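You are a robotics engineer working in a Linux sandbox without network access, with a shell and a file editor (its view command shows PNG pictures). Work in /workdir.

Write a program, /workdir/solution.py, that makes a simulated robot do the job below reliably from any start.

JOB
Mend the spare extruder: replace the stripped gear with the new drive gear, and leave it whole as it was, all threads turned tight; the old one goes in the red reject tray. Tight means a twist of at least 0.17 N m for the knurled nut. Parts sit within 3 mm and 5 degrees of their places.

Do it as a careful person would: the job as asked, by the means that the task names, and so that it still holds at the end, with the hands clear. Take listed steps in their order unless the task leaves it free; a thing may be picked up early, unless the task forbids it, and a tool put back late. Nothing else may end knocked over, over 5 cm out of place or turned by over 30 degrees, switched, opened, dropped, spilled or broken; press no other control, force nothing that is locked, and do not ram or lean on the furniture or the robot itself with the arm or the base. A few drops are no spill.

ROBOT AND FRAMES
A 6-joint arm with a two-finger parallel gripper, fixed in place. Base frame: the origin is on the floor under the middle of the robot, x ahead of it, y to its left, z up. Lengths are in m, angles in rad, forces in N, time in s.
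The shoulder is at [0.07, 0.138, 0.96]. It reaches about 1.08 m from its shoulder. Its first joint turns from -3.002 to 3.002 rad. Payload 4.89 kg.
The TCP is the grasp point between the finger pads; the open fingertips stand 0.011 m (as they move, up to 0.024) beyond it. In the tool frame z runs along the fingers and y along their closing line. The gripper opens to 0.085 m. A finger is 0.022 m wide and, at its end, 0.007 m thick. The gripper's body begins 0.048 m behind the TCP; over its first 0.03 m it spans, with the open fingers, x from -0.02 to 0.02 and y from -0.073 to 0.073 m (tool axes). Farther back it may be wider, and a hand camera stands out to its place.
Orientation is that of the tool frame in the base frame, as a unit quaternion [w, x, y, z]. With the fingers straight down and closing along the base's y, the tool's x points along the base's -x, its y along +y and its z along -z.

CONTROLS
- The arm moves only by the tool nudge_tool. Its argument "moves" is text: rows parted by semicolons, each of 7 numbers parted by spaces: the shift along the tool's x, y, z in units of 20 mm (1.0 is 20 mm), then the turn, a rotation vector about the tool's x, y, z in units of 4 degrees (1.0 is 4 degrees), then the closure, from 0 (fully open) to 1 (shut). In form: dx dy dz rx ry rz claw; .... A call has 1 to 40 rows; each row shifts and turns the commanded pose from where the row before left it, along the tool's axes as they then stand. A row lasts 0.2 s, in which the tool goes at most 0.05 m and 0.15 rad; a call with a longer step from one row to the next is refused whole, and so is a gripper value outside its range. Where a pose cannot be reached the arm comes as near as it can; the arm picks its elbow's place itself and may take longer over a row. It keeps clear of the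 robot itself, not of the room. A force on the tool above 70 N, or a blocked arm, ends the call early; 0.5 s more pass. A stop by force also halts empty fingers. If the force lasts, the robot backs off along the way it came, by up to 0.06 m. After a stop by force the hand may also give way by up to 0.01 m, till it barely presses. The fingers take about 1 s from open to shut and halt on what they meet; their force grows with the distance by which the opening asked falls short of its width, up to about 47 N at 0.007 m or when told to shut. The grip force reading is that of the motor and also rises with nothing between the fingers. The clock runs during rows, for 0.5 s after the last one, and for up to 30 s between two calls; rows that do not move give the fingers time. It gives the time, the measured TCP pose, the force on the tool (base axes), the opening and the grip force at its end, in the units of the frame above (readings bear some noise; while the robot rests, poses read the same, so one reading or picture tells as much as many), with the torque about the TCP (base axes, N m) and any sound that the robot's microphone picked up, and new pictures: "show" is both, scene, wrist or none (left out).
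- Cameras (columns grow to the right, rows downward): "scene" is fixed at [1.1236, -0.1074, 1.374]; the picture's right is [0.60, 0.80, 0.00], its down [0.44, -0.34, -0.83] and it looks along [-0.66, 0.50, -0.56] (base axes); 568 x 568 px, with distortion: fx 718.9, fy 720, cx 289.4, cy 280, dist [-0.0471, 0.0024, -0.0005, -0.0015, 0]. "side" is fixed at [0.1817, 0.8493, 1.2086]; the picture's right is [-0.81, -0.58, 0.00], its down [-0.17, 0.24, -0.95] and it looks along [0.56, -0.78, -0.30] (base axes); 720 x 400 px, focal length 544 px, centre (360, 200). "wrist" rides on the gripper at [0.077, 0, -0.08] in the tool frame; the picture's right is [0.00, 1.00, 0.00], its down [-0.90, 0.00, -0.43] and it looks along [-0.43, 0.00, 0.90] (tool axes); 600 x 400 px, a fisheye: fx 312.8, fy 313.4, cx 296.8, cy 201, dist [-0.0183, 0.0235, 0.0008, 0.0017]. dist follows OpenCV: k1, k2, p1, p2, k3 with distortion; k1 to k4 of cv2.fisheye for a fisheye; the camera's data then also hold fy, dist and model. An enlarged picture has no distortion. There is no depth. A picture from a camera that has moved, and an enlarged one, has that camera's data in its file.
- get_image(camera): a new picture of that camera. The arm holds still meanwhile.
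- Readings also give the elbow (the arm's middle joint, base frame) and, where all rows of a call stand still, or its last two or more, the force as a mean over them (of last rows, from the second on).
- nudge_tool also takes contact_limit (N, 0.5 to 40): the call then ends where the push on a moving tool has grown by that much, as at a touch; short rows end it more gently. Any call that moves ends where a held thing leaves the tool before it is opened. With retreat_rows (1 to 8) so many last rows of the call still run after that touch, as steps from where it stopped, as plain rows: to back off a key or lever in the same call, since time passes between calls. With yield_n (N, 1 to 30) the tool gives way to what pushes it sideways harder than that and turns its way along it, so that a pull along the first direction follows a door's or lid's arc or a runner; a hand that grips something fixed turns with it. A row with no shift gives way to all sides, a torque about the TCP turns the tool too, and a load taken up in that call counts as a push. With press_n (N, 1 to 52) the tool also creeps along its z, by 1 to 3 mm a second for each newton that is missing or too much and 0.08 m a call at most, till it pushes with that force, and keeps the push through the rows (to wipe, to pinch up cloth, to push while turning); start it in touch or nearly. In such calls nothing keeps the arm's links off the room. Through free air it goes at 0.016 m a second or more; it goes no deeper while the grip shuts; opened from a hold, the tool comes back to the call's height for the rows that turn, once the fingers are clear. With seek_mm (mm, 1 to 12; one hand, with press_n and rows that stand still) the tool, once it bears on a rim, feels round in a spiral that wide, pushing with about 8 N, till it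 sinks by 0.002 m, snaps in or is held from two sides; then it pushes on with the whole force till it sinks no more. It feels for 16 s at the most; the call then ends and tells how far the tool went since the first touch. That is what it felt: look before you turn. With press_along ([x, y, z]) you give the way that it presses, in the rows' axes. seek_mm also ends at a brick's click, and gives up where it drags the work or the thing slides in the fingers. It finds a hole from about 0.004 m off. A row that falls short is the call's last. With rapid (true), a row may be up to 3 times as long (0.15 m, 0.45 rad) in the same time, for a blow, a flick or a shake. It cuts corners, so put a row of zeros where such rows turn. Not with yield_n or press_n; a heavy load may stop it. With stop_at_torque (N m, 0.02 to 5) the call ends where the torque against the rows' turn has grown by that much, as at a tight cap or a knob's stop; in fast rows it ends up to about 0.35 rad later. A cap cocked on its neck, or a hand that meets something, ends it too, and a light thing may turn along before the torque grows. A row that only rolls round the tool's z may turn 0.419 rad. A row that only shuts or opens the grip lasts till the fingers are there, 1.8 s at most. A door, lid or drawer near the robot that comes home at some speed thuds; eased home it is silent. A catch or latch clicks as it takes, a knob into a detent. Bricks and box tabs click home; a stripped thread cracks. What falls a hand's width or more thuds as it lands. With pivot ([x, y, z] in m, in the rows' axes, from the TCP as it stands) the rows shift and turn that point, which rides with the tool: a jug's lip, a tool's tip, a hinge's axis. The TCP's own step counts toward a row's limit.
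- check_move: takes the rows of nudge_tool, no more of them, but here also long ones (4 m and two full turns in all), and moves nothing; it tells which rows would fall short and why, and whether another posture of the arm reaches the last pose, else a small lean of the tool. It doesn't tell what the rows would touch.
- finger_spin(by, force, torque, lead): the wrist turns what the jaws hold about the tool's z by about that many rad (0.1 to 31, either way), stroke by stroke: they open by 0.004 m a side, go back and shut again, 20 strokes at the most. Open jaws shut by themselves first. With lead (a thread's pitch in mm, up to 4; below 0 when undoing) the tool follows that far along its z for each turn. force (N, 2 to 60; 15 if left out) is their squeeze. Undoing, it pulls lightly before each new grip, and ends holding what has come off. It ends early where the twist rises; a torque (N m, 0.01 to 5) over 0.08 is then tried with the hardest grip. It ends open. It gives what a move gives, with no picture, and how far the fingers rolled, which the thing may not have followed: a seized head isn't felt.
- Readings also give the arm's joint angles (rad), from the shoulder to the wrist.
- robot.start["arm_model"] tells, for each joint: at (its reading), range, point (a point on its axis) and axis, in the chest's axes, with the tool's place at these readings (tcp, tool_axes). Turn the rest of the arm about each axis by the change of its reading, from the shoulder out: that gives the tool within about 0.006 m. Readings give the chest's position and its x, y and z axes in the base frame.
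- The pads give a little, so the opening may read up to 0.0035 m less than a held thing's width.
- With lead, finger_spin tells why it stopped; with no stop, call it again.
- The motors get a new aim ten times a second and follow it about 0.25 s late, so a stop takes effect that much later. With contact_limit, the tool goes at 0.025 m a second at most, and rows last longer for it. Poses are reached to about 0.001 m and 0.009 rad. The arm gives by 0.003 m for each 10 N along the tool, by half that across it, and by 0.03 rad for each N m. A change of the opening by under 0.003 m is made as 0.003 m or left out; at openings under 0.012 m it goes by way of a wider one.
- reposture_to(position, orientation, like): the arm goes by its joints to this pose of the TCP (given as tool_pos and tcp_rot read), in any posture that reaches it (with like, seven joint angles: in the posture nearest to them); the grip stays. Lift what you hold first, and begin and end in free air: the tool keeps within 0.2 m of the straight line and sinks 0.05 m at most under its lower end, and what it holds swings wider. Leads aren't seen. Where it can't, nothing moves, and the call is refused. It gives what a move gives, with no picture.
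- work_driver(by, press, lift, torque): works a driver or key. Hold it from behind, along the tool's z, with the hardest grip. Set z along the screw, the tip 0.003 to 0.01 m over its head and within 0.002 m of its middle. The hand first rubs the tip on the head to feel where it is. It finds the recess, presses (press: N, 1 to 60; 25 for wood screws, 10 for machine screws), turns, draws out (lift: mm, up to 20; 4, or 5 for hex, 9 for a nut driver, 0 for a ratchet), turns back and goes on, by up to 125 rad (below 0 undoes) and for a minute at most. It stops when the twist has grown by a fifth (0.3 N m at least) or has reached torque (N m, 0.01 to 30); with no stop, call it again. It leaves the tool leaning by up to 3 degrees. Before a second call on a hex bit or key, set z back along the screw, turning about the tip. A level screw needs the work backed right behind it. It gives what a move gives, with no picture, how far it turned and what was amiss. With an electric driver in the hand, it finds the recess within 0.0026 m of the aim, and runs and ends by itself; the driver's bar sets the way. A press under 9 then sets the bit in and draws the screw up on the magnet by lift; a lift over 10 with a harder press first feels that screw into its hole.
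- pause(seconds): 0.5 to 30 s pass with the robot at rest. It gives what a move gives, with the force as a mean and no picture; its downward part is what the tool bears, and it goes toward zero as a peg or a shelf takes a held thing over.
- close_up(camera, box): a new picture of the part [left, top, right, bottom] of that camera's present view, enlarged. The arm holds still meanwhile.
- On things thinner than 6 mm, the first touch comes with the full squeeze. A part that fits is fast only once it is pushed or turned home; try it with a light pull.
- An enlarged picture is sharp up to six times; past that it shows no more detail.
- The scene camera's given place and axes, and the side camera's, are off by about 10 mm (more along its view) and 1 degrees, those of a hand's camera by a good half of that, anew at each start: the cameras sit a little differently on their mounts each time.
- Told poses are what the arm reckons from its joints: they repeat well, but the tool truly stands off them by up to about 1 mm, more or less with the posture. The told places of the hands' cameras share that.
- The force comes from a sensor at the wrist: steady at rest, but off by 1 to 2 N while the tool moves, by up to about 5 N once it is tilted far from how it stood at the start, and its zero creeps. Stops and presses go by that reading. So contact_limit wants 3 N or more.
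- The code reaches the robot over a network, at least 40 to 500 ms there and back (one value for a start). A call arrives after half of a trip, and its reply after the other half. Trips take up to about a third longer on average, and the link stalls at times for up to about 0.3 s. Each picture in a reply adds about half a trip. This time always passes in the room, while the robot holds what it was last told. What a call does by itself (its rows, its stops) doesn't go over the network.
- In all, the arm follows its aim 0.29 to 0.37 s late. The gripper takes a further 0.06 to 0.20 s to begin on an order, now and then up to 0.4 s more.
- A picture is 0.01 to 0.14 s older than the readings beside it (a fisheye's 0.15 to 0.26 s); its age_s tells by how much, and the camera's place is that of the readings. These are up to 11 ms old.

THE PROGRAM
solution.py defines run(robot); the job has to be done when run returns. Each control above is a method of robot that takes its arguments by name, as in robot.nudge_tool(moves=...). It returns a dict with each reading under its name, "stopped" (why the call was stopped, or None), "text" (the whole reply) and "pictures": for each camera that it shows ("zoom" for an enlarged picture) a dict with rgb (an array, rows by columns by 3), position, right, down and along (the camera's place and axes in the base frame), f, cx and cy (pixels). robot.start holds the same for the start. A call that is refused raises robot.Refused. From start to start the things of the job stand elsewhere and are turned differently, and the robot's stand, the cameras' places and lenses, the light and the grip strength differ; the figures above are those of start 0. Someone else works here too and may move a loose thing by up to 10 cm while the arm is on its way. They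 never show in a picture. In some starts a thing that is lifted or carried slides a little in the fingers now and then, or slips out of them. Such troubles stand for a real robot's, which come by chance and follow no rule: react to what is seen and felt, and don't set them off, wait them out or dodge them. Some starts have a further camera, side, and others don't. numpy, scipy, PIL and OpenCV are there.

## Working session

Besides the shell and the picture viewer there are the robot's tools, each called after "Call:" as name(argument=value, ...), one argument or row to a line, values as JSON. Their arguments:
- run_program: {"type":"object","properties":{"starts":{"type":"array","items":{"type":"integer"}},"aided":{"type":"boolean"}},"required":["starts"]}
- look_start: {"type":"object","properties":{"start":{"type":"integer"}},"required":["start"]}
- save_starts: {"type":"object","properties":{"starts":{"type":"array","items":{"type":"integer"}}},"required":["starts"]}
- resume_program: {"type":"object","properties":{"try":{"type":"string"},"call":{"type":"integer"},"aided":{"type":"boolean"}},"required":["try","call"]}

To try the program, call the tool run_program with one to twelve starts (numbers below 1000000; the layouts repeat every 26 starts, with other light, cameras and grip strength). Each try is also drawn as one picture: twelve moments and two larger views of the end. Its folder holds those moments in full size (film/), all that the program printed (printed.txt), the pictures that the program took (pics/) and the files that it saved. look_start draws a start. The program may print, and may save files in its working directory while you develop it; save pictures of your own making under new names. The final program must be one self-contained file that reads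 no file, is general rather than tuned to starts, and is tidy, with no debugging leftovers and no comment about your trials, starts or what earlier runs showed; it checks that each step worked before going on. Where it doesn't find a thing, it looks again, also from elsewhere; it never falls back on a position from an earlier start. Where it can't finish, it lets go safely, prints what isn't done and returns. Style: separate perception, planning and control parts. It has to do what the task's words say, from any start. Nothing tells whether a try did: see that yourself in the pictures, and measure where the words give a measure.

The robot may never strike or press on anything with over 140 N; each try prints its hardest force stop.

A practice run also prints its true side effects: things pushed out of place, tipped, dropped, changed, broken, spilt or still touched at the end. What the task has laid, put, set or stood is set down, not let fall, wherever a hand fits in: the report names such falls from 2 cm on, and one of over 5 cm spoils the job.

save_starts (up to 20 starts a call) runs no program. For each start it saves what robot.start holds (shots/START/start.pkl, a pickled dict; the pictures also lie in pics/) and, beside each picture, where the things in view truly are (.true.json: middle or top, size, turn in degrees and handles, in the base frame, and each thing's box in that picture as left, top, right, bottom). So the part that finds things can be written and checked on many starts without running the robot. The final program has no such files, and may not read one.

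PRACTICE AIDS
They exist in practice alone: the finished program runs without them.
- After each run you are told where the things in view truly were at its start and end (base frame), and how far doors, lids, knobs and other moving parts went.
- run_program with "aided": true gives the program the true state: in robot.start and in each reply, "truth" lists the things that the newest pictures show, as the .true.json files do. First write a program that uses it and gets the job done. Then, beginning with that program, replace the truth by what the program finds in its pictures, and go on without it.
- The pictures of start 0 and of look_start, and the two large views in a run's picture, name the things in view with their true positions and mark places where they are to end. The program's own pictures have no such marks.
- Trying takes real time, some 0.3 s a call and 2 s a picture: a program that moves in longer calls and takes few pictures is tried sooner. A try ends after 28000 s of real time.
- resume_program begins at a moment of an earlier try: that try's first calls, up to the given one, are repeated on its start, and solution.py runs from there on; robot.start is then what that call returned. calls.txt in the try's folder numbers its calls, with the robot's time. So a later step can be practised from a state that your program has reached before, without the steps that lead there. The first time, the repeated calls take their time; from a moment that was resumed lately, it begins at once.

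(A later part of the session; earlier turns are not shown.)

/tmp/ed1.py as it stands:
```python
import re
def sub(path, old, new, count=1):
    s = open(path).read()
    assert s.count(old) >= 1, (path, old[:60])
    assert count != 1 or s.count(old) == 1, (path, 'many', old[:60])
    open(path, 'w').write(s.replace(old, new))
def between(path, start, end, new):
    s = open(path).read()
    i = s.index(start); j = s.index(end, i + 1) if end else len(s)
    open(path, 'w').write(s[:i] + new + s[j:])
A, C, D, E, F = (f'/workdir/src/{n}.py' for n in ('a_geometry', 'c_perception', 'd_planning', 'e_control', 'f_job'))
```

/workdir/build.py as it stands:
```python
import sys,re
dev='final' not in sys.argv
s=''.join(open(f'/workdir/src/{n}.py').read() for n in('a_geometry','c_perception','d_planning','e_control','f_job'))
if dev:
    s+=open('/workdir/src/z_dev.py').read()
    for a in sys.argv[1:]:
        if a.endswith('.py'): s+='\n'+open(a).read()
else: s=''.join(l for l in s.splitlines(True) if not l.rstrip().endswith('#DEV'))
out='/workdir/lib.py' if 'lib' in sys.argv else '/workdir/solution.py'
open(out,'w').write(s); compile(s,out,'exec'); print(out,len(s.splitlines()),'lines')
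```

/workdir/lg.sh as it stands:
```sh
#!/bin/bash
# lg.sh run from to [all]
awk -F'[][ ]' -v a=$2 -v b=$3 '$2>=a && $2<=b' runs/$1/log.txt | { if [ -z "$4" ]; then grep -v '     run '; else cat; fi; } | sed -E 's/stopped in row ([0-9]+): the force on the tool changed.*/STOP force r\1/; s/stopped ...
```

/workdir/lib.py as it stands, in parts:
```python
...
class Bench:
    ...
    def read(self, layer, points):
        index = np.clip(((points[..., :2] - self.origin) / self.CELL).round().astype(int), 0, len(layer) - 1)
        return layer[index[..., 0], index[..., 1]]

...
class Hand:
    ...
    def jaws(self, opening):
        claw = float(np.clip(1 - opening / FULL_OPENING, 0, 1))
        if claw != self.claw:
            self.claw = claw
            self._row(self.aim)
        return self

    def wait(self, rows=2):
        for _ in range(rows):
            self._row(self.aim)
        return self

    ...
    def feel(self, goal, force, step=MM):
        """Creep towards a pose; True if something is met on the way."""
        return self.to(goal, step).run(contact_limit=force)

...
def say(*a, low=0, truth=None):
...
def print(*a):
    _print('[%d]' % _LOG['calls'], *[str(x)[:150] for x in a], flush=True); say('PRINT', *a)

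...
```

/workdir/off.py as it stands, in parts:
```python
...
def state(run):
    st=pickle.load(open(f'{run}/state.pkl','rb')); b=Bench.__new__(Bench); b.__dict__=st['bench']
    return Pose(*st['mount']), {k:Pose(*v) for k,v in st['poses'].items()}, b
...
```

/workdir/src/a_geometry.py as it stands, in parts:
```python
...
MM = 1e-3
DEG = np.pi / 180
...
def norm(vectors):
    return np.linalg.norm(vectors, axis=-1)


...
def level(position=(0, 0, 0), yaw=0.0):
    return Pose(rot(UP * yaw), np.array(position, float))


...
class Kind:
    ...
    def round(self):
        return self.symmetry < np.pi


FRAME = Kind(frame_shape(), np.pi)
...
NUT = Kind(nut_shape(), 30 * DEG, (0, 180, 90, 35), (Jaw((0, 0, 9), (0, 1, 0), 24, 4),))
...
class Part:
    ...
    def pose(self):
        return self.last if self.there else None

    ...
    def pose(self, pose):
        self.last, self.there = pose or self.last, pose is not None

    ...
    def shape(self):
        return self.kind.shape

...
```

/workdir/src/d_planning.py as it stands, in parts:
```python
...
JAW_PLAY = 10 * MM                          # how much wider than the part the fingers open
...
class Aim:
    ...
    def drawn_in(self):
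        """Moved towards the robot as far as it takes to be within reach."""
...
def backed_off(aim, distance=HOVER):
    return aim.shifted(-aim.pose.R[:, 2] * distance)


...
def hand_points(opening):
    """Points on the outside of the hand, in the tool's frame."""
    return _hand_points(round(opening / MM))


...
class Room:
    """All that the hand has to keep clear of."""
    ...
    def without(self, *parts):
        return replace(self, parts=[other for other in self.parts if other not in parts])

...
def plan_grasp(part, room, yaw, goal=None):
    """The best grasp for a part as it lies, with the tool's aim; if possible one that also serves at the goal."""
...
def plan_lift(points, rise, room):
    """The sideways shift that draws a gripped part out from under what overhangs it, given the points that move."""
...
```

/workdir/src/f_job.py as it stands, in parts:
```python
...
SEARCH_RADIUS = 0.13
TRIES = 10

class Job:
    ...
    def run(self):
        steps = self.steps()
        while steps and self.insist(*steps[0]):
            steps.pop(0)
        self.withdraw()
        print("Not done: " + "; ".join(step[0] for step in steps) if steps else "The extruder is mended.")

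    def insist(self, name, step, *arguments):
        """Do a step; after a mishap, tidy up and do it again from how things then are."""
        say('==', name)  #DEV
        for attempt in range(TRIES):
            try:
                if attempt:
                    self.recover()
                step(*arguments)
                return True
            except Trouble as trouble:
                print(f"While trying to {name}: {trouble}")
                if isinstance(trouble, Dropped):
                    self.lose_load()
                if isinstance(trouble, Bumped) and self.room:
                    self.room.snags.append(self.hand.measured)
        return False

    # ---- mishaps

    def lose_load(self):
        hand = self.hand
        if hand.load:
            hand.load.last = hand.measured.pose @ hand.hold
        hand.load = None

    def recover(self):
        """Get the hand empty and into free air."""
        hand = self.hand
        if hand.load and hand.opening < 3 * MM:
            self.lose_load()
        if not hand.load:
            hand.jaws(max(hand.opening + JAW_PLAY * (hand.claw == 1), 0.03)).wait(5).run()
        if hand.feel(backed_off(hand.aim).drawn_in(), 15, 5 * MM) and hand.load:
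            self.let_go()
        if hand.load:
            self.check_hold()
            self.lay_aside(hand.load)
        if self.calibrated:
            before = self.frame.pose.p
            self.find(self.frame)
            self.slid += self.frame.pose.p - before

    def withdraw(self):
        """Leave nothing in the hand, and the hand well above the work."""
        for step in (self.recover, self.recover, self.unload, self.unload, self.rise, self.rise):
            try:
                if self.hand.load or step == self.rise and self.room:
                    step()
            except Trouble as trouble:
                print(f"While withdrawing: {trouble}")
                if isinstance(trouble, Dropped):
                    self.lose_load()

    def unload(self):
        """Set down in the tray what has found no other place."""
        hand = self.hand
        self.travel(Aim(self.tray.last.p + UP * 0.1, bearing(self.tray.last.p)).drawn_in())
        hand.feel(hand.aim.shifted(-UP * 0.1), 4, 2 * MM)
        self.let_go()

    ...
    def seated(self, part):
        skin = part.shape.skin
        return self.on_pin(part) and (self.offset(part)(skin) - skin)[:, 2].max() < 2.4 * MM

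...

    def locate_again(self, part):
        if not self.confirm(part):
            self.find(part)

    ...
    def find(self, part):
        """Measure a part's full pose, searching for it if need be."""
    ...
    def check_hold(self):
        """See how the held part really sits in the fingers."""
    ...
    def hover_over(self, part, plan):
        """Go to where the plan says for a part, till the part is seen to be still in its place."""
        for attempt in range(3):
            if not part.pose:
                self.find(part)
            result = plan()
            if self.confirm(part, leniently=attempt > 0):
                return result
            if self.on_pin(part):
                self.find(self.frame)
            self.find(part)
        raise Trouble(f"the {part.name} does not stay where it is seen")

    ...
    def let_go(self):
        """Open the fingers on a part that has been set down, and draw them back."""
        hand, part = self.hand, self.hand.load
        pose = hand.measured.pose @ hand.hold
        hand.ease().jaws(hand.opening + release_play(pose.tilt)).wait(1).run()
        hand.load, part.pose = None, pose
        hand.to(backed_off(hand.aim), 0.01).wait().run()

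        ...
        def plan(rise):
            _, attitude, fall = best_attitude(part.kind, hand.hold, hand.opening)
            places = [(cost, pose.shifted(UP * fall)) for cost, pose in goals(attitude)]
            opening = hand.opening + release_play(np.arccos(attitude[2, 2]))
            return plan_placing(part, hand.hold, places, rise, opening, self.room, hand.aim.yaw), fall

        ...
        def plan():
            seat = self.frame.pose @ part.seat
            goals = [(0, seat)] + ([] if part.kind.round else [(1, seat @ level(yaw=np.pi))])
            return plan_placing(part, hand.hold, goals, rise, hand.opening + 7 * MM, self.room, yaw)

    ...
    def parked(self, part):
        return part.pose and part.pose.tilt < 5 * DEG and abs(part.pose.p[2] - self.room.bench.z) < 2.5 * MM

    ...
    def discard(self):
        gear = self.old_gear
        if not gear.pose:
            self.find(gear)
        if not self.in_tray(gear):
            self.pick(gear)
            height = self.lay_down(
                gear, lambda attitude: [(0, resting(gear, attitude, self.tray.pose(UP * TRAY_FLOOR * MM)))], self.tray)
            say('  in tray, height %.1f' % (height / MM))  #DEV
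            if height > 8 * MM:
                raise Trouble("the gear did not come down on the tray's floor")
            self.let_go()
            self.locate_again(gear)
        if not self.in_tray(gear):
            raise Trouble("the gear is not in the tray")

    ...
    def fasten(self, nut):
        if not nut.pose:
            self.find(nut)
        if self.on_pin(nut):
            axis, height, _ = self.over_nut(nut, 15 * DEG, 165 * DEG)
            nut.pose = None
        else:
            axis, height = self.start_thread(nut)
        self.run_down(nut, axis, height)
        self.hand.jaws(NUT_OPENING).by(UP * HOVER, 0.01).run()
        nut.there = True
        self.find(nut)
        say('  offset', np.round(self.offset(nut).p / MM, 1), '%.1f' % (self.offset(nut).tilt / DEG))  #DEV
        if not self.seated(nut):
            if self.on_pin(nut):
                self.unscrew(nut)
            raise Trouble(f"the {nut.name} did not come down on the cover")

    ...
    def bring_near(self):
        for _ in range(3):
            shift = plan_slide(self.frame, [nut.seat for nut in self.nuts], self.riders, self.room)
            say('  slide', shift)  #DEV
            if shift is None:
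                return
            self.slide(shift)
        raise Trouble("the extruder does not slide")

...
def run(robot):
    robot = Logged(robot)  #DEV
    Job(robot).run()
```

Call:
run_program(
  starts=[140,142,149,154,163,138,139,141],
  aided=true,
)

```text
start 140: the program ran to its end; ended at 988 s after 394 calls; force stops 0; side effects: none; picture: runs/044_start140/film.png
truly, at the start (base frame, m): spare extruder middle [0.871, 0.3, 0.868], turned -46.0 degrees; motor pinion middle [0.849, 0.328, 0.889], turned -28.0 degrees; new drive gear middle [0.998, 0.347, 0.83], turned 143.0 degrees; gear cover middle [0.874, 0.302, 0.91], turned -46.0 degrees; knurled nut middle [0.832, 0.345, 0.916], turned -46.0 degrees; knurled nut middle [0.915, 0.259, 0.916], turned -46.0 degrees; stripped gear middle [0.874, 0.302, 0.89], turned -46.0 degrees; red reject tray top [0.71, 0.393, 0.824], turned -45.0 degrees
truly, at the end (base frame, m): spare extruder middle [0.871, 0.3, 0.868], turned -45.0 degrees; motor pinion middle [0.848, 0.328, 0.889], turned -25.0 degrees; new drive gear middle [0.873, 0.302, 0.89], turned 174.0 degrees; gear cover middle [0.873, 0.302, 0.91], turned -45.0 degrees; knurled nut middle [0.831, 0.345, 0.916], turned 174.0 degrees; knurled nut middle [0.916, 0.26, 0.916], turned 176.0 degrees; stripped gear middle [0.71, 0.392, 0.834], turned -46.0 degrees; red reject tray top [0.71, 0.393, 0.824], turned -45.0 degrees; red reject tray middle [0.71, 0.393, 0.832], turned -45.0 degrees; parts board middle [0.809, 0.492, 0.829], turned -45.0 degrees; printer plug middle [1.073, 0.494, 0.867], turned -45.0 degrees; spray bottle trigger middle [0.808, 0.667, 1.0], turned to -0.0 degrees (shut 0.0, open 20.0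); dryer plug middle [0.992, 0.575, 0.867], turned -45.0 degrees; lamp plug middle [1.155, 0.413, 0.867], turned -45.0 degrees; alcohol spray bottle middle [0.834, 0.651, 0.932], turned -31.0 degrees; lamp head middle [1.24, 0.166, 0.977], turned to -0.0 degrees (shut 0.0, open 60.0)
truly, parts that move: lamp head turns from 0 (shut) to 60 (open) degrees: -0 at the start, -0 to -0 on the way, -0 at the end; spray bottle trigger turns from 0 (shut) to 20 (open) degrees: -0 at the start, -0 to -0 on the way, -0 at the end; lamp neck turns from 0 (shut) to 50 (open) degrees: -0.1 at the start, -0.1 to -0.1 on the way, -0.1 at the end
[394] The extruder is mended.

start 142: the program ran to its end; ended at 974 s after 366 calls; force stops 0; side effects: none; picture: runs/044_start142/film.png
truly, at the start (base frame, m): spare extruder middle [0.917, 0.149, 0.868], turned -43.0 degrees; motor pinion middle [0.893, 0.175, 0.889], turned -25.0 degrees; new drive gear middle [0.834, 0.281, 0.83], turned 18.0 degrees; gear cover middle [0.92, 0.151, 0.91], turned -43.0 degrees; knurled nut middle [0.876, 0.192, 0.916], turned -43.0 degrees; knurled nut middle [0.964, 0.11, 0.916], turned -43.0 degrees; stripped gear middle [0.92, 0.151, 0.89], turned -43.0 degrees; red reject tray top [0.675, 0.357, 0.824], turned -45.0 degrees; red reject tray middle [0.675, 0.357, 0.832], turned -45.0 degrees
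truly, at the end (base frame, m): spare extruder middle [0.915, 0.149, 0.868], turned -42.0 degrees; motor pinion middle [0.891, 0.175, 0.889], turned -31.0 degrees; new drive gear middle [0.918, 0.151, 0.89], turned 18.0 degrees; gear cover middle [0.918, 0.151, 0.91], turned -42.0 degrees; knurled nut middle [0.873, 0.192, 0.916], turned 2.0 degrees; knurled nut middle [0.962, 0.111, 0.916], turned -179.0 degrees; stripped gear middle [0.676, 0.357, 0.834], turned -42.0 degrees; red reject tray top [0.675, 0.357, 0.824], turned -45.0 degrees; lamp head middle [1.205, 0.131, 0.977], turned to -0.0 degrees (shut 0.0, open 60.0); red reject tray middle [0.675, 0.357, 0.832], turned -45.0 degrees; lamp plug middle [1.119, 0.377, 0.867], turned -45.0 degrees; printer plug middle [1.038, 0.459, 0.867], turned -45.0 degrees; parts board middle [0.774, 0.456, 0.829], turned -45.0 degrees; lamp neck middle [1.293, 0.049, 0.986], turned to -0.1 degrees (shut 0.0, open 50.0)
truly, parts that move: lamp head turns from 0 (shut) to 60 (open) degrees: -0 at the start, -0 to -0 on the way, -0 at the end; spray bottle trigger turns from 0 (shut) to 20 (open) degrees: -0 at the start, -0 to -0 on the way, -0 at the end; lamp neck turns from 0 (shut) to 50 (open) degrees: -0.1 at the start, -0.1 to -0.1 on the way, -0.1 at the end; lamp switch turns from -12 (shut) to 12 (open) degrees: -12 at the start, -12 to -12 on the way, -12 at the end
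[366] The extruder is mended.

start 149: the program ran to its end; ended at 924 s after 362 calls; force stops 0; side effects: none; picture: runs/044_start149/film.png
truly, at the start (base frame, m): spare extruder middle [0.925, 0.164, 0.868], turned -62.0 degrees; motor pinion middle [0.911, 0.198, 0.889], turned -44.0 degrees; new drive gear middle [0.703, 0.49, 0.835], turned 35.0 degrees; gear cover middle [0.928, 0.166, 0.91], turned -62.0 degrees; knurled nut middle [0.899, 0.219, 0.916], turned -62.0 degrees; knurled nut middle [0.956, 0.113, 0.916], turned -62.0 degrees; stripped gear middle [0.928, 0.166, 0.89], turned -62.0 degrees; red reject tray top [0.727, 0.309, 0.824], turned -37.0 degrees
truly, at the end (base frame, m): spare extruder middle [0.924, 0.163, 0.868], turned -62.0 degrees; motor pinion middle [0.91, 0.196, 0.889], turned -45.0 degrees; new drive gear middle [0.926, 0.164, 0.89], turned 34.0 degrees; gear cover middle [0.926, 0.165, 0.91], turned -63.0 degrees; knurled nut middle [0.899, 0.218, 0.916], turned -26.0 degrees; knurled nut middle [0.954, 0.111, 0.916], turned 150.0 degrees; stripped gear middle [0.728, 0.309, 0.834], turned -62.0 degrees; red reject tray top [0.727, 0.309, 0.824], turned -37.0 degrees; red reject tray middle [0.727, 0.309, 0.832], turned -37.0 degrees; lamp head middle [1.205, 0.131, 0.977], turned to -0.0 degrees (shut 0.0, open 60.0); lamp plug middle [1.119, 0.377, 0.867], turned -45.0 degrees; printer plug middle [1.038, 0.459, 0.867], turned -45.0 degrees
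truly, parts that move: lamp head turns from 0 (shut) to 60 (open) degrees: -0 at the start, -0 to -0 on the way, -0 at the end; lamp neck turns from 0 (shut) to 50 (open) degrees: -0.1 at the start, -0.1 to -0.1 on the way, -0.1 at the end; spray bottle trigger turns from 0 (shut) to 20 (open) degrees: -0 at the start, -0 to -0 on the way, -0 at the end
[362] The extruder is mended.

start 154: the program ran to its end; ended at 913 s after 407 calls; force stops 0; side effects: none; picture: runs/044_start154/film.png
truly, at the start (base frame, m): spare extruder middle [0.914, 0.204, 0.868], turned -11.0 degrees; motor pinion middle [0.879, 0.214, 0.889], turned 7.0 degrees; new drive gear middle [0.869, 0.41, 0.83], turned -107.0 degrees; gear cover middle [0.914, 0.207, 0.91], turned -11.0 degrees; knurled nut middle [0.855, 0.218, 0.916], turned -11.0 degrees; knurled nut middle [0.973, 0.196, 0.916], turned -11.0 degrees; stripped gear middle [0.914, 0.207, 0.89], turned -11.0 degrees; red reject tray top [0.675, 0.286, 0.824], turned -45.0 degrees; red reject tray middle [0.675, 0.286, 0.832], turned -45.0 degrees
truly, at the end (base frame, m): spare extruder middle [0.912, 0.204, 0.868], turned -10.0 degrees; motor pinion middle [0.877, 0.214, 0.889], turned 7.0 degrees; new drive gear middle [0.912, 0.208, 0.89], turned -107.0 degrees; gear cover middle [0.913, 0.208, 0.91], turned -10.0 degrees; knurled nut middle [0.853, 0.218, 0.916], turned -146.0 degrees; knurled nut middle [0.971, 0.197, 0.916], turned -131.0 degrees; stripped gear middle [0.675, 0.286, 0.834], turned -8.0 degrees; red reject tray top [0.675, 0.286, 0.824], turned -45.0 degrees; parts board middle [0.785, 0.369, 0.829], turned -43.0 degrees; printer plug middle [1.038, 0.387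, 0.867], turned -45.0 degrees; red reject tray middle [0.675, 0.286, 0.832], turned -45.0 degrees; lamp plug middle [1.119, 0.306, 0.867], turned -45.0 degrees; dryer plug middle [0.957, 0.469, 0.867], turned -45.0 degrees; lamp head middle [1.205, 0.06, 0.977], turned to -0.0 degrees (shut 0.0, open 60.0); spray bottle trigger middle [0.773, 0.56, 1.0], turned to -0.0 degrees (shut 0.0, open 20.0); alcohol spray bottle middle [0.799, 0.544, 0.932], turned -31.0 degrees
truly, parts that move: lamp head turns from 0 (shut) to 60 (open) degrees: -0 at the start, -0 to -0 on the way, -0 at the end; spray bottle trigger turns from 0 (shut) to 20 (open) degrees: -0 at the start, -0 to -0 on the way, -0 at the end
[38] While trying to find the extruder: the pictures of the extruder do not agree
[407] The extruder is mended.

start 163: the program ran to its end; ended at 1128 s after 438 calls; force stops 0; side effects: none; picture: runs/044_start163/film.png
truly, at the start (base frame, m): spare extruder middle [0.925, 0.097, 0.868], turned -15.0 degrees; motor pinion middle [0.891, 0.11, 0.889], turned 3.0 degrees; new drive gear middle [0.811, 0.212, 0.831], turned -140.0 degrees; gear cover middle [0.926, 0.101, 0.91], turned -15.0 degrees; knurled nut middle [0.868, 0.116, 0.916], turned -15.0 degrees; knurled nut middle [0.984, 0.085, 0.916], turned -15.0 degrees; stripped gear middle [0.926, 0.101, 0.89], turned -15.0 degrees; red reject tray top [0.64, 0.251, 0.824], turned -45.0 degrees; red reject tray middle [0.64, 0.251, 0.832], turned -45.0 degrees
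truly, at the end (base frame, m): spare extruder middle [0.923, 0.097, 0.868], turned -14.0 degrees; motor pinion middle [0.889, 0.109, 0.889], turned 4.0 degrees; new drive gear middle [0.924, 0.1, 0.89], turned -139.0 degrees; gear cover middle [0.924, 0.1, 0.91], turned -14.0 degrees; knurled nut middle [0.866, 0.114, 0.916], turned -157.0 degrees; knurled nut middle [0.982, 0.086, 0.916], turned -172.0 degrees; stripped gear middle [0.641, 0.252, 0.834], turned -14.0 degrees; red reject tray top [0.64, 0.251, 0.824], turned -45.0 degrees; lamp head middle [1.169, 0.025, 0.977], turned to -0.0 degrees (shut 0.0, open 60.0); lamp plug middle [1.084, 0.271, 0.867], turned -45.0 degrees; printer plug middle [1.003, 0.353, 0.867], turned -45.0 degrees; red reject tray middle [0.64, 0.251, 0.832], turned -45.0 degrees; parts board middle [0.739, 0.35, 0.829], turned -45.0 degrees; dryer plug middle [0.921, 0.434, 0.867], turned -45.0 degrees
truly, parts that move: lamp head turns from 0 (shut) to 60 (open) degrees: -0 at the start, -0 to -0 on the way, -0 at the end; lamp neck turns from 0 (shut) to 50 (open) degrees: -0.1 at the start, -0.1 to -0.1 on the way, -0.1 at the end; spray bottle trigger turns from 0 (shut) to 20 (open) degrees: -0 at the start, -0 to -0 on the way, -0 at the end
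[149] While trying to take off the gear cover: stopped in row 7: the held thing left the tool; the commanded pose is now the measured one
[438] The extruder is mended.

start 138: the program ran to its end; ended at 920 s after 391 calls; force stops 0; side effects: none; picture: runs/044_start138/film.png
truly, at the start (base frame, m): spare extruder middle [0.844, 0.266, 0.868], turned -62.0 degrees; motor pinion middle [0.83, 0.3, 0.889], turned -44.0 degrees; new drive gear middle [0.665, 0.344, 0.83], turned -131.0 degrees; gear cover middle [0.847, 0.268, 0.91], turned -62.0 degrees; knurled nut middle [0.819, 0.321, 0.916], turned -62.0 degrees; knurled nut middle [0.876, 0.215, 0.916], turned -62.0 degrees; stripped gear middle [0.847, 0.268, 0.89], turned -62.0 degrees; red reject tray top [0.569, 0.392, 0.824], turned -45.0 degrees; red reject tray middle [0.569, 0.392, 0.832], turned -45.0 degrees
truly, at the end (base frame, m): spare extruder middle [0.845, 0.267, 0.868], turned -63.0 degrees; motor pinion middle [0.832, 0.301, 0.889], turned -45.0 degrees; new drive gear middle [0.848, 0.269, 0.89], turned -132.0 degrees; gear cover middle [0.848, 0.268, 0.91], turned -64.0 degrees; knurled nut middle [0.821, 0.322, 0.916], turned -24.0 degrees; knurled nut middle [0.875, 0.215, 0.916], turned 30.0 degrees; stripped gear middle [0.568, 0.393, 0.834], turned -62.0 degrees; red reject tray top [0.569, 0.392, 0.824], turned -45.0 degrees; lamp head middle [1.099, 0.166, 0.977], turned to -0.0 degrees (shut 0.0, open 60.0); lamp plug middle [1.013, 0.412, 0.867], turned -45.0 degrees; printer plug middle [0.932, 0.494, 0.867], turned -45.0 degrees; dryer plug middle [0.851, 0.575, 0.867], turned -45.0 degrees; parts board middle [0.668, 0.491, 0.829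], turned -45.0 degrees; red reject tray middle [0.569, 0.392, 0.832], turned -45.0 degrees; desk lamp middle [1.196, 0.098, 0.882], turned -45.0 degrees; masking tape middle [1.167, 0.53, 1.112], turned -45.0 degrees
truly, parts that move: lamp head turns from 0 (shut) to 60 (open) degrees: -0 at the start, -0 to -0 on the way, -0 at the end; lamp neck turns from 0 (shut) to 50 (open) degrees: -0.1 at the start, -0.1 to -0.1 on the way, -0.1 at the end; lamp switch turns from -12 (shut) to 12 (open) degrees: -12 at the start, -12 to -12 on the way, -12 at the end; spray bottle trigger turns from 0 (shut) to 20 (open) degrees: -0 at the start, -0 to -0 on the way, -0 at the end
[305] While trying to fit and tighten the second knurled nut: stopped in row 5: the held thing left the tool; the commanded pose is now the measured one
[391] The extruder is mended.

start 139: the program ran to its end; ended at 807 s after 352 calls; force stops 0; side effects: none; picture: runs/044_start139/film.png
truly, at the start (base frame, m): spare extruder middle [0.741, 0.209, 0.868], turned -47.0 degrees; motor pinion middle [0.719, 0.238, 0.889], turned -29.0 degrees; new drive gear middle [0.813, 0.406, 0.839], turned 114.0 degrees; gear cover middle [0.743, 0.211, 0.91], turned -47.0 degrees; knurled nut middle [0.703, 0.256, 0.916], turned -47.0 degrees; knurled nut middle [0.784, 0.167, 0.916], turned -47.0 degrees; stripped gear middle [0.743, 0.211, 0.89], turned -47.0 degrees; red reject tray top [0.569, 0.322, 0.824], turned -45.0 degrees; red reject tray middle [0.569, 0.322, 0.832], turned -45.0 degrees; spray bottle trigger middle [0.667, 0.596, 1.0], turned to -0.0 degrees (shut 0.0, open 20.0)
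truly, at the end (base frame, m): spare extruder middle [0.739, 0.208, 0.868], turned -47.0 degrees; motor pinion middle [0.717, 0.237, 0.889], turned -29.0 degrees; new drive gear middle [0.742, 0.211, 0.89], turned 119.0 degrees; gear cover middle [0.742, 0.21, 0.91], turned -48.0 degrees; knurled nut middle [0.701, 0.255, 0.916], turned 168.0 degrees; knurled nut middle [0.782, 0.166, 0.916], turned 167.0 degrees; stripped gear middle [0.57, 0.321, 0.834], turned -47.0 degrees; red reject tray top [0.569, 0.322, 0.824], turned -45.0 degrees; lamp head middle [1.099, 0.095, 0.977], turned to -0.0 degrees (shut 0.0, open 60.0); lamp plug middle [1.013, 0.342, 0.867], turned -45.0 degrees; printer plug middle [0.932, 0.423, 0.867], turned -45.0 degrees; parts board middle [0.76, 0.415, 0.829], turned -37.0 degrees; red reject tray middle [0.569, 0.322, 0.832], turned -45.0 degrees; dryer plug middle [0.851, 0.504, 0.867], turned -45.0 degrees; lamp neck middle [1.187, 0.013, 0.986], turned to -0.1 degrees (shut 0.0, open 50.0)
truly, parts that move: spray bottle trigger turns from 0 (shut) to 20 (open) degrees: -0 at the start, -0 to -0 on the way, -0 at the end; lamp head turns from 0 (shut) to 60 (open) degrees: -0 at the start, -0 to -0 on the way, -0 at the end; lamp neck turns from 0 (shut) to 50 (open) degrees: -0.1 at the start, -0.1 to -0.1 on the way, -0.1 at the end
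[352] The extruder is mended.

start 141: the program ran to its end; ended at 926 s after 343 calls; force stops 0; side effects: none; picture: runs/044_start141/film.png
truly, at the start (base frame, m): spare extruder middle [0.847, 0.166, 0.868], turned -40.0 degrees; motor pinion middle [0.822, 0.192, 0.889], turned -22.0 degrees; new drive gear middle [0.797, 0.322, 0.839], turned 128.0 degrees; gear cover middle [0.849, 0.168, 0.91], turned -40.0 degrees; knurled nut middle [0.803, 0.207, 0.916], turned -40.0 degrees; knurled nut middle [0.895, 0.13, 0.916], turned -40.0 degrees; stripped gear middle [0.849, 0.168, 0.89], turned -40.0 degrees; red reject tray top [0.605, 0.286, 0.824], turned -45.0 degrees; sanding block middle [0.541, 0.675, 0.835], turned 67.0 degrees
truly, at the end (base frame, m): spare extruder middle [0.847, 0.165, 0.868], turned -40.0 degrees; motor pinion middle [0.822, 0.191, 0.889], turned -24.0 degrees; new drive gear middle [0.849, 0.168, 0.89], turned 128.0 degrees; gear cover middle [0.849, 0.168, 0.91], turned -40.0 degrees; knurled nut middle [0.803, 0.206, 0.916], turned 2.0 degrees; knurled nut middle [0.896, 0.129, 0.916], turned 156.0 degrees; stripped gear middle [0.604, 0.286, 0.834], turned -40.0 degrees; red reject tray top [0.605, 0.286, 0.824], turned -45.0 degrees; lamp head middle [1.134, 0.06, 0.977], turned to -0.0 degrees (shut 0.0, open 60.0); lamp plug middle [1.049, 0.306, 0.867], turned -45.0 degrees; printer plug middle [0.967, 0.387, 0.867], turned -45.0 degrees; parts board middle [0.792, 0.364, 0.829], turned -39.0 degrees; lamp neck middle [1.223, -0.022, 0.986], turned to -0.1 degrees (shut 0.0, open 50.0); dryer plug middle [0.886, 0.469, 0.867], turned -45.0 degrees; red reject tray middle [0.605,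 0.286, 0.832], turned -45.0 degrees; masking tape middle [1.202, 0.424, 1.112], turned -45.0 degrees
truly, parts that move: lamp head turns from 0 (shut) to 60 (open) degrees: -0 at the start, -0 to -0 on the way, -0 at the end; spray bottle trigger turns from 0 (shut) to 20 (open) degrees: -0 at the start, -0 to -0 on the way, -0 at the end; lamp neck turns from 0 (shut) to 50 (open) degrees: -0.1 at the start, -0.1 to -0.1 on the way, -0.1 at the end
[343] The extruder is mended.
```

```bash
cd /workdir; ./lg.sh 044_start154 0 80 | grep -v ' roll ' | head -20; grep -h twists runs/044_*/log.txt | cut -c1-130; grep -h 'lift aside' runs/044_*/log.txt | sed 's/.*lift/lift/' | sort | uniq -c; ./lg.sh 044_start138 295 345 | grep -v ' roll '
```

```text
[0 0.0] == find the extruder 
[23 33.4] board contrast 0.150 
[38 57.5] calibrated [0.9129 0.2086 0.8283] -9.26 [ 0.15 0.31 -1.59] [4.4 7.02 3.34] [0.42, 0.69, 0.67, 0.61] 
[38 57.5] PRINT While trying to find the extruder: the pictures of the extruder do not agree 
[60 92.4] board contrast 0.149 
[72 112.3] calibrated [0.9126 0.2083 0.8281] -10.35 [-0.04 -0.24 -0.67] [5.36 6.52 3.1 ] [0.67, 0.7, 0.68, 0.72] 
[78 127.8] touched -8.44 
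[78 127.8] calibrated [0.9143 0.2088 0.8197] -10.32 [-0.05 -0.24 -0.71] [ 5.4 2.73 10.82] [0.67, 0.7, 0.68, 0.72] 
[78 127.8] == find the reject tray 
[287 681.1]   twists [0.1  0.21 0.29 0.26] zero -0.004 43.2 
[378 899.1]   twists [0.15 0.21 0.3  0.2 ] zero 0.004 43.4 
[279 626.6]   twists [0.2  0.23 0.28] zero -0.010 44.1 
[340 788.7]   twists [0.16 0.24 0.27 0.25] zero -0.006 44.7 
[299 755.6]   twists [0.16 0.24 0.3 ] zero 0.016 34.2 
[361 927.4]   twists [0.02 0.04 0.04 0.05 0.05 0.05 0.03 0.04] zero 0.010 35.0 
[372 948.9]   twists [0.21 0.27 0.25] zero 0.010 35.0 
[270 715.1]   twists [0.13 0.19 0.25 0.22 0.2  0.18 0.23 0.27] zero 0.002 33.7 
[330 901.8]   twists [0.16 0.19 0.21 0.21 0.23 0.26] zero -0.004 33.7 
[284 747.9]   twists [0.13 0.22 0.23 0.28] zero 0.008 35.0 
[344 929.0]   twists [0.12 0.27 0.24 0.28] zero 0.016 35.1 
[283 713.8]   twists [0.13 0.22 0.32 0.23] zero -0.012 46.9 
[340 883.0]   twists [0.13 0.17 0.3  0.29] zero -0.024 47.0 
[325 712.4]   twists [0.11 0.16 0.27 0.2  0.19 0.19 0.19 0.26] zero 0.028 43.2 
[386 877.3]   twists [0.14 0.17 0.14 0.17 0.24 0.28 0.21] zero 0.052 42.6 
[355 897.1]   twists [0.1  0.19 0.24 0.25 0.23] zero 0.000 35.6 
[416 1081.6]   twists [0.15 0.19 0.22 0.2  0.29] zero -0.008 36.4 
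     33 lift aside [0. 0. 0.] 
[295 691.0] confirm extruder [1.4 0.9 0. ] 0.63 true-seen [-3.2 -1.8 0.6] tilt 0 yaw -63.0
[295 691.0] offset [-0.3 0.9 0.8] 0.3 
[295 691.0] == fit and tighten the second nut 
[300 700.7] confirm second nut [ 0.7 -0.7 0. ] 0.69 true-seen [-0.1 0.9 0.7] tilt 0 yaw -61.0
[300 700.7] grasp second nut w 0.024 cost 0.00 lean 0 yaw -120 
[302 705.1] lift aside [0. 0. 0.] 
[304 707.1] in hand: firm [ 0.23 0.38 -0. ] 0.64 slid [ 0.61 0.37 -0.61] tip -0.0 0.64 
[304 707.1] hold second nut 0.64 true-seen [-0. 0.3 0.6] tilt 0 yaw -61.0
[305 709.1] PRINT While trying to fit and tighten the second nut: stopped in row 5: the held thing left the tool; the commanded pose is now the measured one 
[315 726.4] find extruder [0.848 0.269 0.867] [0.848 0.2691 0.8193] tilt 0.0 0.61 true-seen [-3. -2.1 0.6] tilt 0 yaw -63.0
[329 752.3] find second nut [0.921 0.134 0.829] [0.9181 0.1351 0.8201] tilt 3.4 0.61 true-seen [ 0.2 0.1 -0.1] tilt 0 yaw -63.0
[332 756.3] confirm second nut [0.4 0.2 0. ] 0.70 true-seen [-0.1 -0.2 -0.1] tilt 0 yaw -63.0
[332 756.3] grasp second nut w 0.024 cost 0.00 lean 3 yaw -0 
[334 760.7] lift aside [0. 0. 0.] 
[336 762.7] in hand: firm [-0.54 -0.08 0. ] 0.57 slid [-0.69 -0.02 0.33] tip 3.0 0.60 
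[336 762.7] hold second nut 0.57 true-seen [-0.7 -0.4 -0.4] tilt 0 yaw -63.0
[340 771.4] confirm extruder [0.1 0.1 0. ] 0.67 true-seen [-3. -2.3 0.6] tilt 0 yaw -63.0
[341 771.4] in hand: firm [ 0.72 0.56 -0. ] 0.66 slid [0.29 0.57 0.75] tip 0.4 0.66 
[341 771.4] hold second nut 0.66 true-seen [0.7 0.7 0.2] tilt 3 yaw 53.0
[344 778.4] nut met the stud at 6.6 
[344 778.4] first swing 0 180 
```

View /workdir/runs/044_start138/film.png

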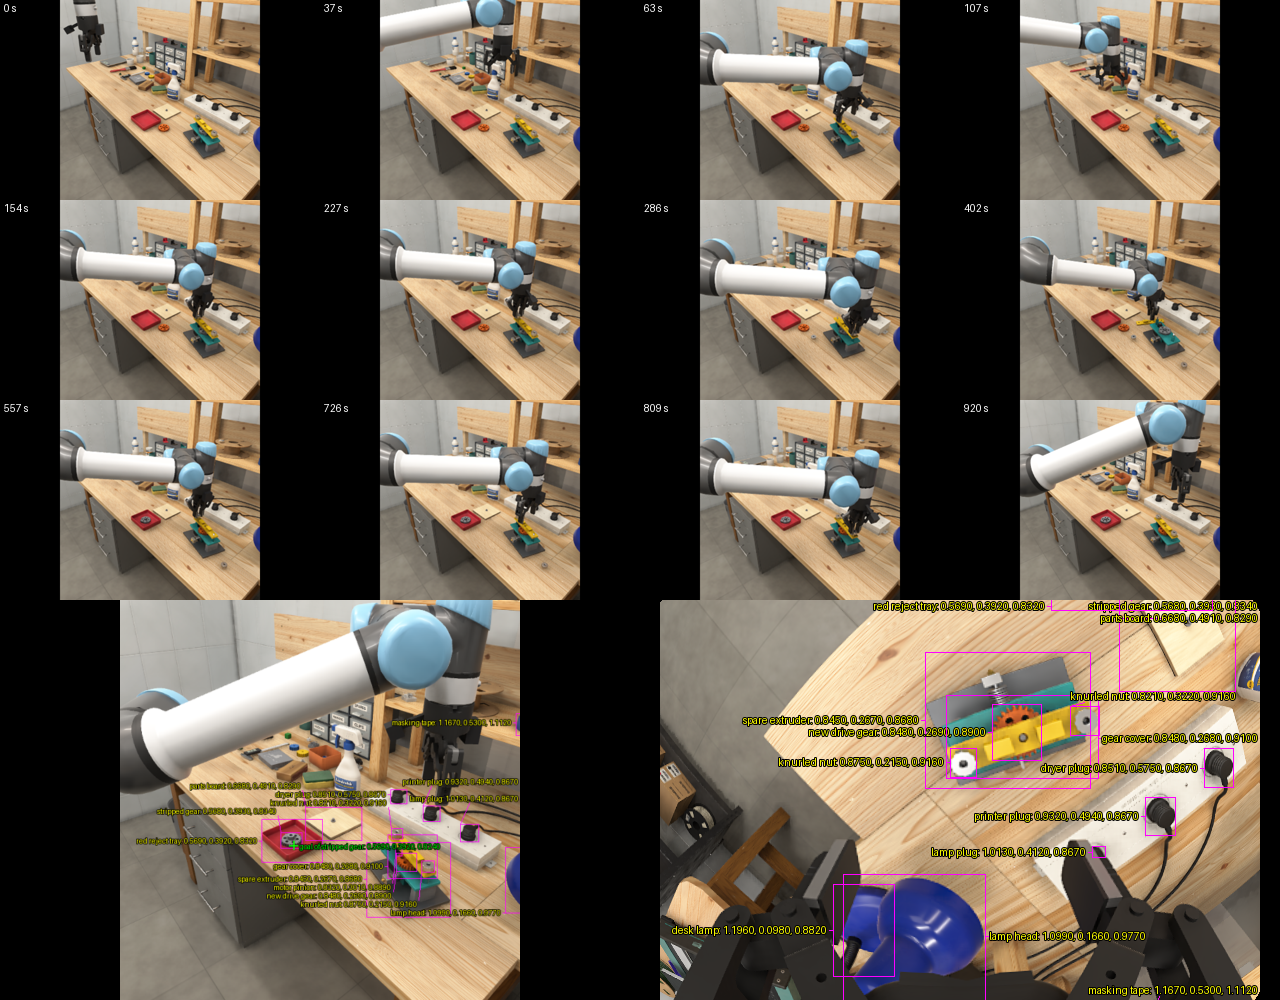

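```bash
cd /workdir && python3 - <<'EOF'
exec(open('/tmp/ed1.py').read())
between(F, '    def insist(self', '    # ---- mishaps', '''    def insist(self, name, step, *arguments):
        """Do a step; after a mishap, tidy up and do it again from how things then are."""
        say('==', name)  #DEV
        return self.attempt(name, step, *arguments) or any(
            self.attempt(name, self.recover) and self.attempt(name, step, *arguments) for _ in range(RETRIES))

    def attempt(self, name, action, *arguments):
        """Whether an action succeeds. No failure may end the program, since the hand has still to let go."""
        try:
            action(*arguments)
            return True
        except Exception as trouble:
            print(f"While trying to {name}: {trouble}")
            if not isinstance(trouble, Trouble): import traceback; say(traceback.format_exc()); print('UNEXPECTED')  #DEV
            if isinstance(trouble, Dropped):
                self.lose_load()
            if isinstance(trouble, Bumped) and self.room:
                self.room.snags.append(self.hand.measured)
            return False

''')
sub(F, 'TRIES = 10', 'RETRIES = 9')
between(F, '''        for step in (self.recover, self.recover''', '    def unload', '''        for action in (self.recover, self.recover, self.unload, self.unload):
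            if self.hand.load:
                self.attempt("empty the hand", action)
        if self.room and not self.attempt("withdraw", self.rise):
            self.attempt("withdraw", self.back_out)
            self.attempt("withdraw", self.rise)

''')
between(F, '    def recover(self):', '''        if hand.load:
            self.check_hold()
            self.lay_aside''', '''    def back_out(self):
        """Draw the hand back, letting go of what is not its load or does not come along."""
        hand = self.hand
        if hand.load and hand.opening < 3 * MM:
            self.lose_load()
        if not hand.load:
            hand.jaws(max(hand.opening + JAW_PLAY * (hand.claw == 1), 0.03)).wait(5).run()
        if hand.feel(backed_off(hand.aim).drawn_in(), 15, 5 * MM) and hand.load:
            self.let_go()

    def recover(self):
        """Get the hand empty and into free air, and see where the extruder now stands."""
        hand = self.hand
        self.back_out()
''')
sub(F, '''        if self.room and not self.attempt("withdraw", self.rise):
            self.attempt("withdraw", self.back_out)
            self.attempt("withdraw", self.rise)
''', '''        for _ in range(3):
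            if self.attempt("withdraw", self.back_out) and self.room and self.attempt("withdraw", self.rise):
                return
''')
sub(F, '''    def locate_again(self, part):''', '''    def know(self, *parts):
        for part in parts:
            if not part.pose:
                self.find(part)

    def locate_again(self, part):''')
sub(F, '''            if not part.pose:
                self.find(part)
            result = plan()''', '''            self.know(part)
            result = plan()''')
sub(F, '''            if not part.pose:
                self.find(part)
            if self.parked(part):''', '''            self.know(part)
            if self.parked(part):''')
sub(F, '''        if not gear.pose:
            self.find(gear)
''', '''        self.know(self.tray, gear)
''')
sub(F, '''        if not part.pose:
            self.find(part)
        if self.seated(part):''', '''        self.know(part)
        if self.seated(part):''')
sub(F, '''        if not nut.pose:
            self.find(nut)
''', '''        self.know(nut)
''')
EOF
sed -i 's/^TRIES = /RETRIES = /' x_*.py; grep -n "TRIES" x_*.py src/*.py; sed -n 40,125p src/f_job.py
python3 build.py lib && cat > t22.py <<'EOF'
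from off import *
mount,poses,bench=state('runs/044_start138')
frame=Part('extruder',FRAME); frame.pose=poses['extruder']; nut=Part('nut',NUT)
room=Room(bench,[frame,nut])
for y in (0.068,0.072,0.08,0.09,-0.07):
  for x in (0,0.015):
    nut.pose=frame.pose@level([x,y,0])
    try:
        g,aim=plan_grasp(nut,room,0)
    except Trouble as e: print(x,y,e); continue
    pts=aim.pose(np.vstack([hand_points(0.024),g.hold(NUT.shape.skin)]))
    t=time.time(); s=plan_lift(pts,0.016,room.without(nut))
    print(x,y,'lean %.0f'%(norm(aim.lean)/DEG),np.round(frame.pose.R.T@s/MM),'%.2fs'%(time.time()-t))
EOF
python3 t22.py
```

```text
x_dnut.py:1:RETRIES = 7
x_drop.py:1:RETRIES = 4
x_moved.py:1:RETRIES = 3
x_t.py:1:RETRIES = 2
src/f_job.py:12:RETRIES = 9
src/f_job.py:57:            self.attempt(name, self.recover) and self.attempt(name, step, *arguments) for _ in range(RETRIES))
            ("put the stripped gear in the reject tray", self.discard),
            *((f"fit the {part.name}", self.mount, part) for part in (self.new_gear, self.cover)),
            *((f"fit and tighten the {nut.name}", self.fasten, nut) for nut in self.nuts),
            ("slide the extruder back to its place", self.put_back),
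        ]

    def run(self):
        steps = self.steps()
        while steps and self.insist(*steps[0]):
            steps.pop(0)
        self.withdraw()
        print("Not done: " + "; ".join(step[0] for step in steps) if steps else "The extruder is mended.")

    def insist(self, name, step, *arguments):
        """Do a step; after a mishap, tidy up and do it again from how things then are."""
        say('==', name)  #DEV
        return self.attempt(name, step, *arguments) or any(
            self.attempt(name, self.recover) and self.attempt(name, step, *arguments) for _ in range(RETRIES))

    def attempt(self, name, action, *arguments):
        """Whether an action succeeds. No failure may end the program, since the hand has still to let go."""
        try:
            action(*arguments)
            return True
        except Exception as trouble:
            print(f"While trying to {name}: {trouble}")
            if not isinstance(trouble, Trouble): import traceback; say(traceback.format_exc()); print('UNEXPECTED')  #DEV
            if isinstance(trouble, Dropped):
                self.lose_load()
            if isinstance(trouble, Bumped) and self.room:
                self.room.snags.append(self.hand.measured)
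            return False

    # ---- mishaps

    def lose_load(self):
        hand = self.hand
        if hand.load:
            hand.load.last = hand.measured.pose @ hand.hold
        hand.load = None

    def back_out(self):
        """Draw the hand back, letting go of what is not its load or does not come along."""
        hand = self.hand
        if hand.load and hand.opening < 3 * MM:
            self.lose_load()
        if not hand.load:
            hand.jaws(max(hand.opening + JAW_PLAY * (hand.claw == 1), 0.03)).wait(5).run()
        if hand.feel(backed_off(hand.aim).drawn_in(), 15, 5 * MM) and hand.load:
            self.let_go()

    def recover(self):
        """Get the hand empty and into free air, and see where the extruder now stands."""
        hand = self.hand
        self.back_out()
        if hand.load:
            self.check_hold()
            self.lay_aside(hand.load)
        if self.calibrated:
            before = self.frame.pose.p
            self.find(self.frame)
            self.slid += self.frame.pose.p - before

    def withdraw(self):
        """Leave nothing in the hand, and the hand well above the work."""
        for action in (self.recover, self.recover, self.unload, self.unload):
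            if self.hand.load:
                self.attempt("empty the hand", action)
        for _ in range(3):
            if self.attempt("withdraw", self.back_out) and self.room and self.attempt("withdraw", self.rise):
                return

    def unload(self):
        """Set down in the tray what has found no other place."""
        hand = self.hand
        self.travel(Aim(self.tray.last.p + UP * 0.1, bearing(self.tray.last.p)).drawn_in())
        hand.feel(hand.aim.shifted(-UP * 0.1), 4, 2 * MM)
        self.let_go()

    def rise(self):
        above = self.hand.aim.p * [1, 1, 0] + UP * (self.room.bench.z + 0.28)
        self.travel(Aim(above, bearing(above)).drawn_in(), None if self.hand.load else max(self.hand.opening, 0.03))

    # ---- what is where

    def offset(self, part):
/workdir/lib.py 2297 lines
0 0.068 lean 0 [ 9. 18.  0.] 0.03s
0.015 0.068 no way to take the nut
0 0.072 lean 10 [-1. 10.  0.] 0.02s
0.015 0.072 lean 10 [5. 9. 0.] 0.02s
0 0.08 lean 10 [0. 0. 0.] 0.00s
0.015 0.08 lean 10 [0. 0. 0.] 0.00s
0 0.09 lean 10 [0. 0. 0.] 0.00s
0.015 0.09 lean 10 [0. 0. 0.] 0.00s
0 -0.07 lean 0 [  1. -10.   0.] 0.03s
0.015 -0.07 lean 0 [  1. -10.   0.] 0.02s
```

```bash
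cd /workdir && python3 build.py final && python3 - <<'EOF'
import ast,re
src=open('solution.py').read(); tree=ast.parse(src)
names=[n.id for n in ast.walk(tree) if isinstance(n,ast.Name) and isinstance(n.ctx,ast.Load)]+[n.attr for n in ast.walk(tree) if isinstance(n,ast.Attribute) and isinstance(n.ctx,ast.Load)]
from collections import Counter
c=Counter(names)
for n in ast.walk(tree):
    if isinstance(n,(ast.FunctionDef,ast.ClassDef)) and c[n.name]==0: print('unused def',n.name)
    if isinstance(n,ast.Name) and isinstance(n.ctx,ast.Store) and c[n.id]==0 and n.id!='_': print('unused var',n.id,n.lineno)
    if isinstance(n,ast.Attribute) and isinstance(n.ctx,ast.Store) and c[n.attr]==0: print('unused attr',n.attr,n.lineno)
    if isinstance(n,(ast.Import,ast.ImportFrom)):
        for a in n.names:
            if c[a.asname or a.name]==0: print('unused import',a.name)
# per-function unused locals/args
for f in ast.walk(tree):
    if isinstance(f,ast.FunctionDef):
        loads={n.id for n in ast.walk(f) if isinstance(n,ast.Name) and isinstance(n.ctx,ast.Load)}
        for a in f.args.args:
            if a.arg not in loads and a.arg!='self': print('unused arg',f.name,a.arg)
        for n in ast.walk(f):
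            if isinstance(n,ast.Name) and isinstance(n.ctx,ast.Store) and n.id not in loads and n.id!='_': print('unused local',f.name,n.id)
for i,l in enumerate(src.splitlines(),1):
    if len(l)>120: print('long',i,len(l),l.strip()[:70])
print([l for l in src.splitlines() if re.search(r'DEV|say\(|truth|pickle|open\(',l)])
EOF
grep -n '#' solution.py | grep -v '# ===\|# ----' | cut -c1-170
```

```text
/workdir/solution.py 2222 lines
unused def __matmul__
unused def __call__
unused def __init__
unused def __init__
unused def __init__
unused def __init__
unused def __init__
unused def __init__
long 472 123 """How well the picture bears out these edges as a whole, for each shi
long 763 124 """Heights of the square board with its peg, whose wood is paler and y
long 773 123 strips = [(np.abs(u - half - 0.01) < 0.01) & (np.abs(v) < half) for u,
long 779 125 best = contrast.max(), np.select([apart < 0.008, apart < half + 0.002]
long 841 126 pose = attitude.shifted(centre - attitude(kind.shape.middle) * [1, 1, 
long 1370 123 """How far above the cover the fingertips go for a nut at this height:
long 1690 122 if opening > hand.opening + JAW_PLAY and self.room.depth(hand.aim.pose
long 1958 121 if not hand.feel(aim.shifted(UP * 0.004), 5, 3 * MM) and not hand.feel
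[]
36:# Geometry
120:        self.edges = np.zeros((0, 4, 3))        # point, tangent and the two faces' normals
121:        self.outline_only = np.zeros(0, bool)   # a seam of a round wall shows only as its silhouette
123:        self.skin = np.zeros((0, 3))            # points along the solids' edges
193:# The assembly's frame has its origin on the bench under the shaft, with x along the studs (mm).
260:    symmetry: float         # the turn about its z after which it looks the same
261:    rolls: tuple = (0,)     # the tilts, in degrees, at which it can come to rest
263:    scrap: bool = False     # may end either way up
290:    colour: str = None      # none for bare metal
291:    seat: Pose = None       # its place on the extruder's frame
292:    pin: float = 0.0        # how far above the seat the shaft or stud that takes it ends
293:    last: Pose = None       # where it was last known to be
294:    there: bool = False     # false while it is held or lost
295:    searches: int = 0       # how many searches have failed since it was last found
296:    misses: list = field(default_factory=list)      # the widths of the grips that have failed since it was last held
316:# Perception
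337:# Colours by the log ratios red/green (u) and green/blue (v), which shade hardly changes.
523:SEEN, SURE = 0.36, 0.5      # scores from which a pose is believed, and from which none better is sought
648:    # A nut is too small to show its distance well, so it counts as firm unless the picture speaks clearly against that.
675:    # Each view sees it displaced by the mount's error, which turns with the hand.
894:# Planning
898:ARM_AXIS = np.array([0.06, 0.0, 0.96])      # the first joint's axis, at the shoulder's height
902:JAW_PLAY = 10 * MM                          # how much wider than the part the fingers open
903:TOPPLING_TILT = 67 * DEG                    # a part that is let go with less tilt comes to rest upright
1010:    snags: list = field(default_factory=list)       # poses of the tool in which it met something
1011:    spoilt: list = field(default_factory=list)      # outlines of places where a part did not come down to the bench
1147:    hold: Pose      # the part in the tool's frame
1375:# Control
1380:BUMP, PRESSED = 6.0, 10.0       # N: a rise of the force on the way, and a force at rest, that mean a touch
1525:# The job
1528:USUAL_BENCH_HEIGHT = 0.8        # only to aim the first look; the real height is measured
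1529:TIGHT = 0.17                    # N m; more is sought first, as a margin for the sensor's noise
```

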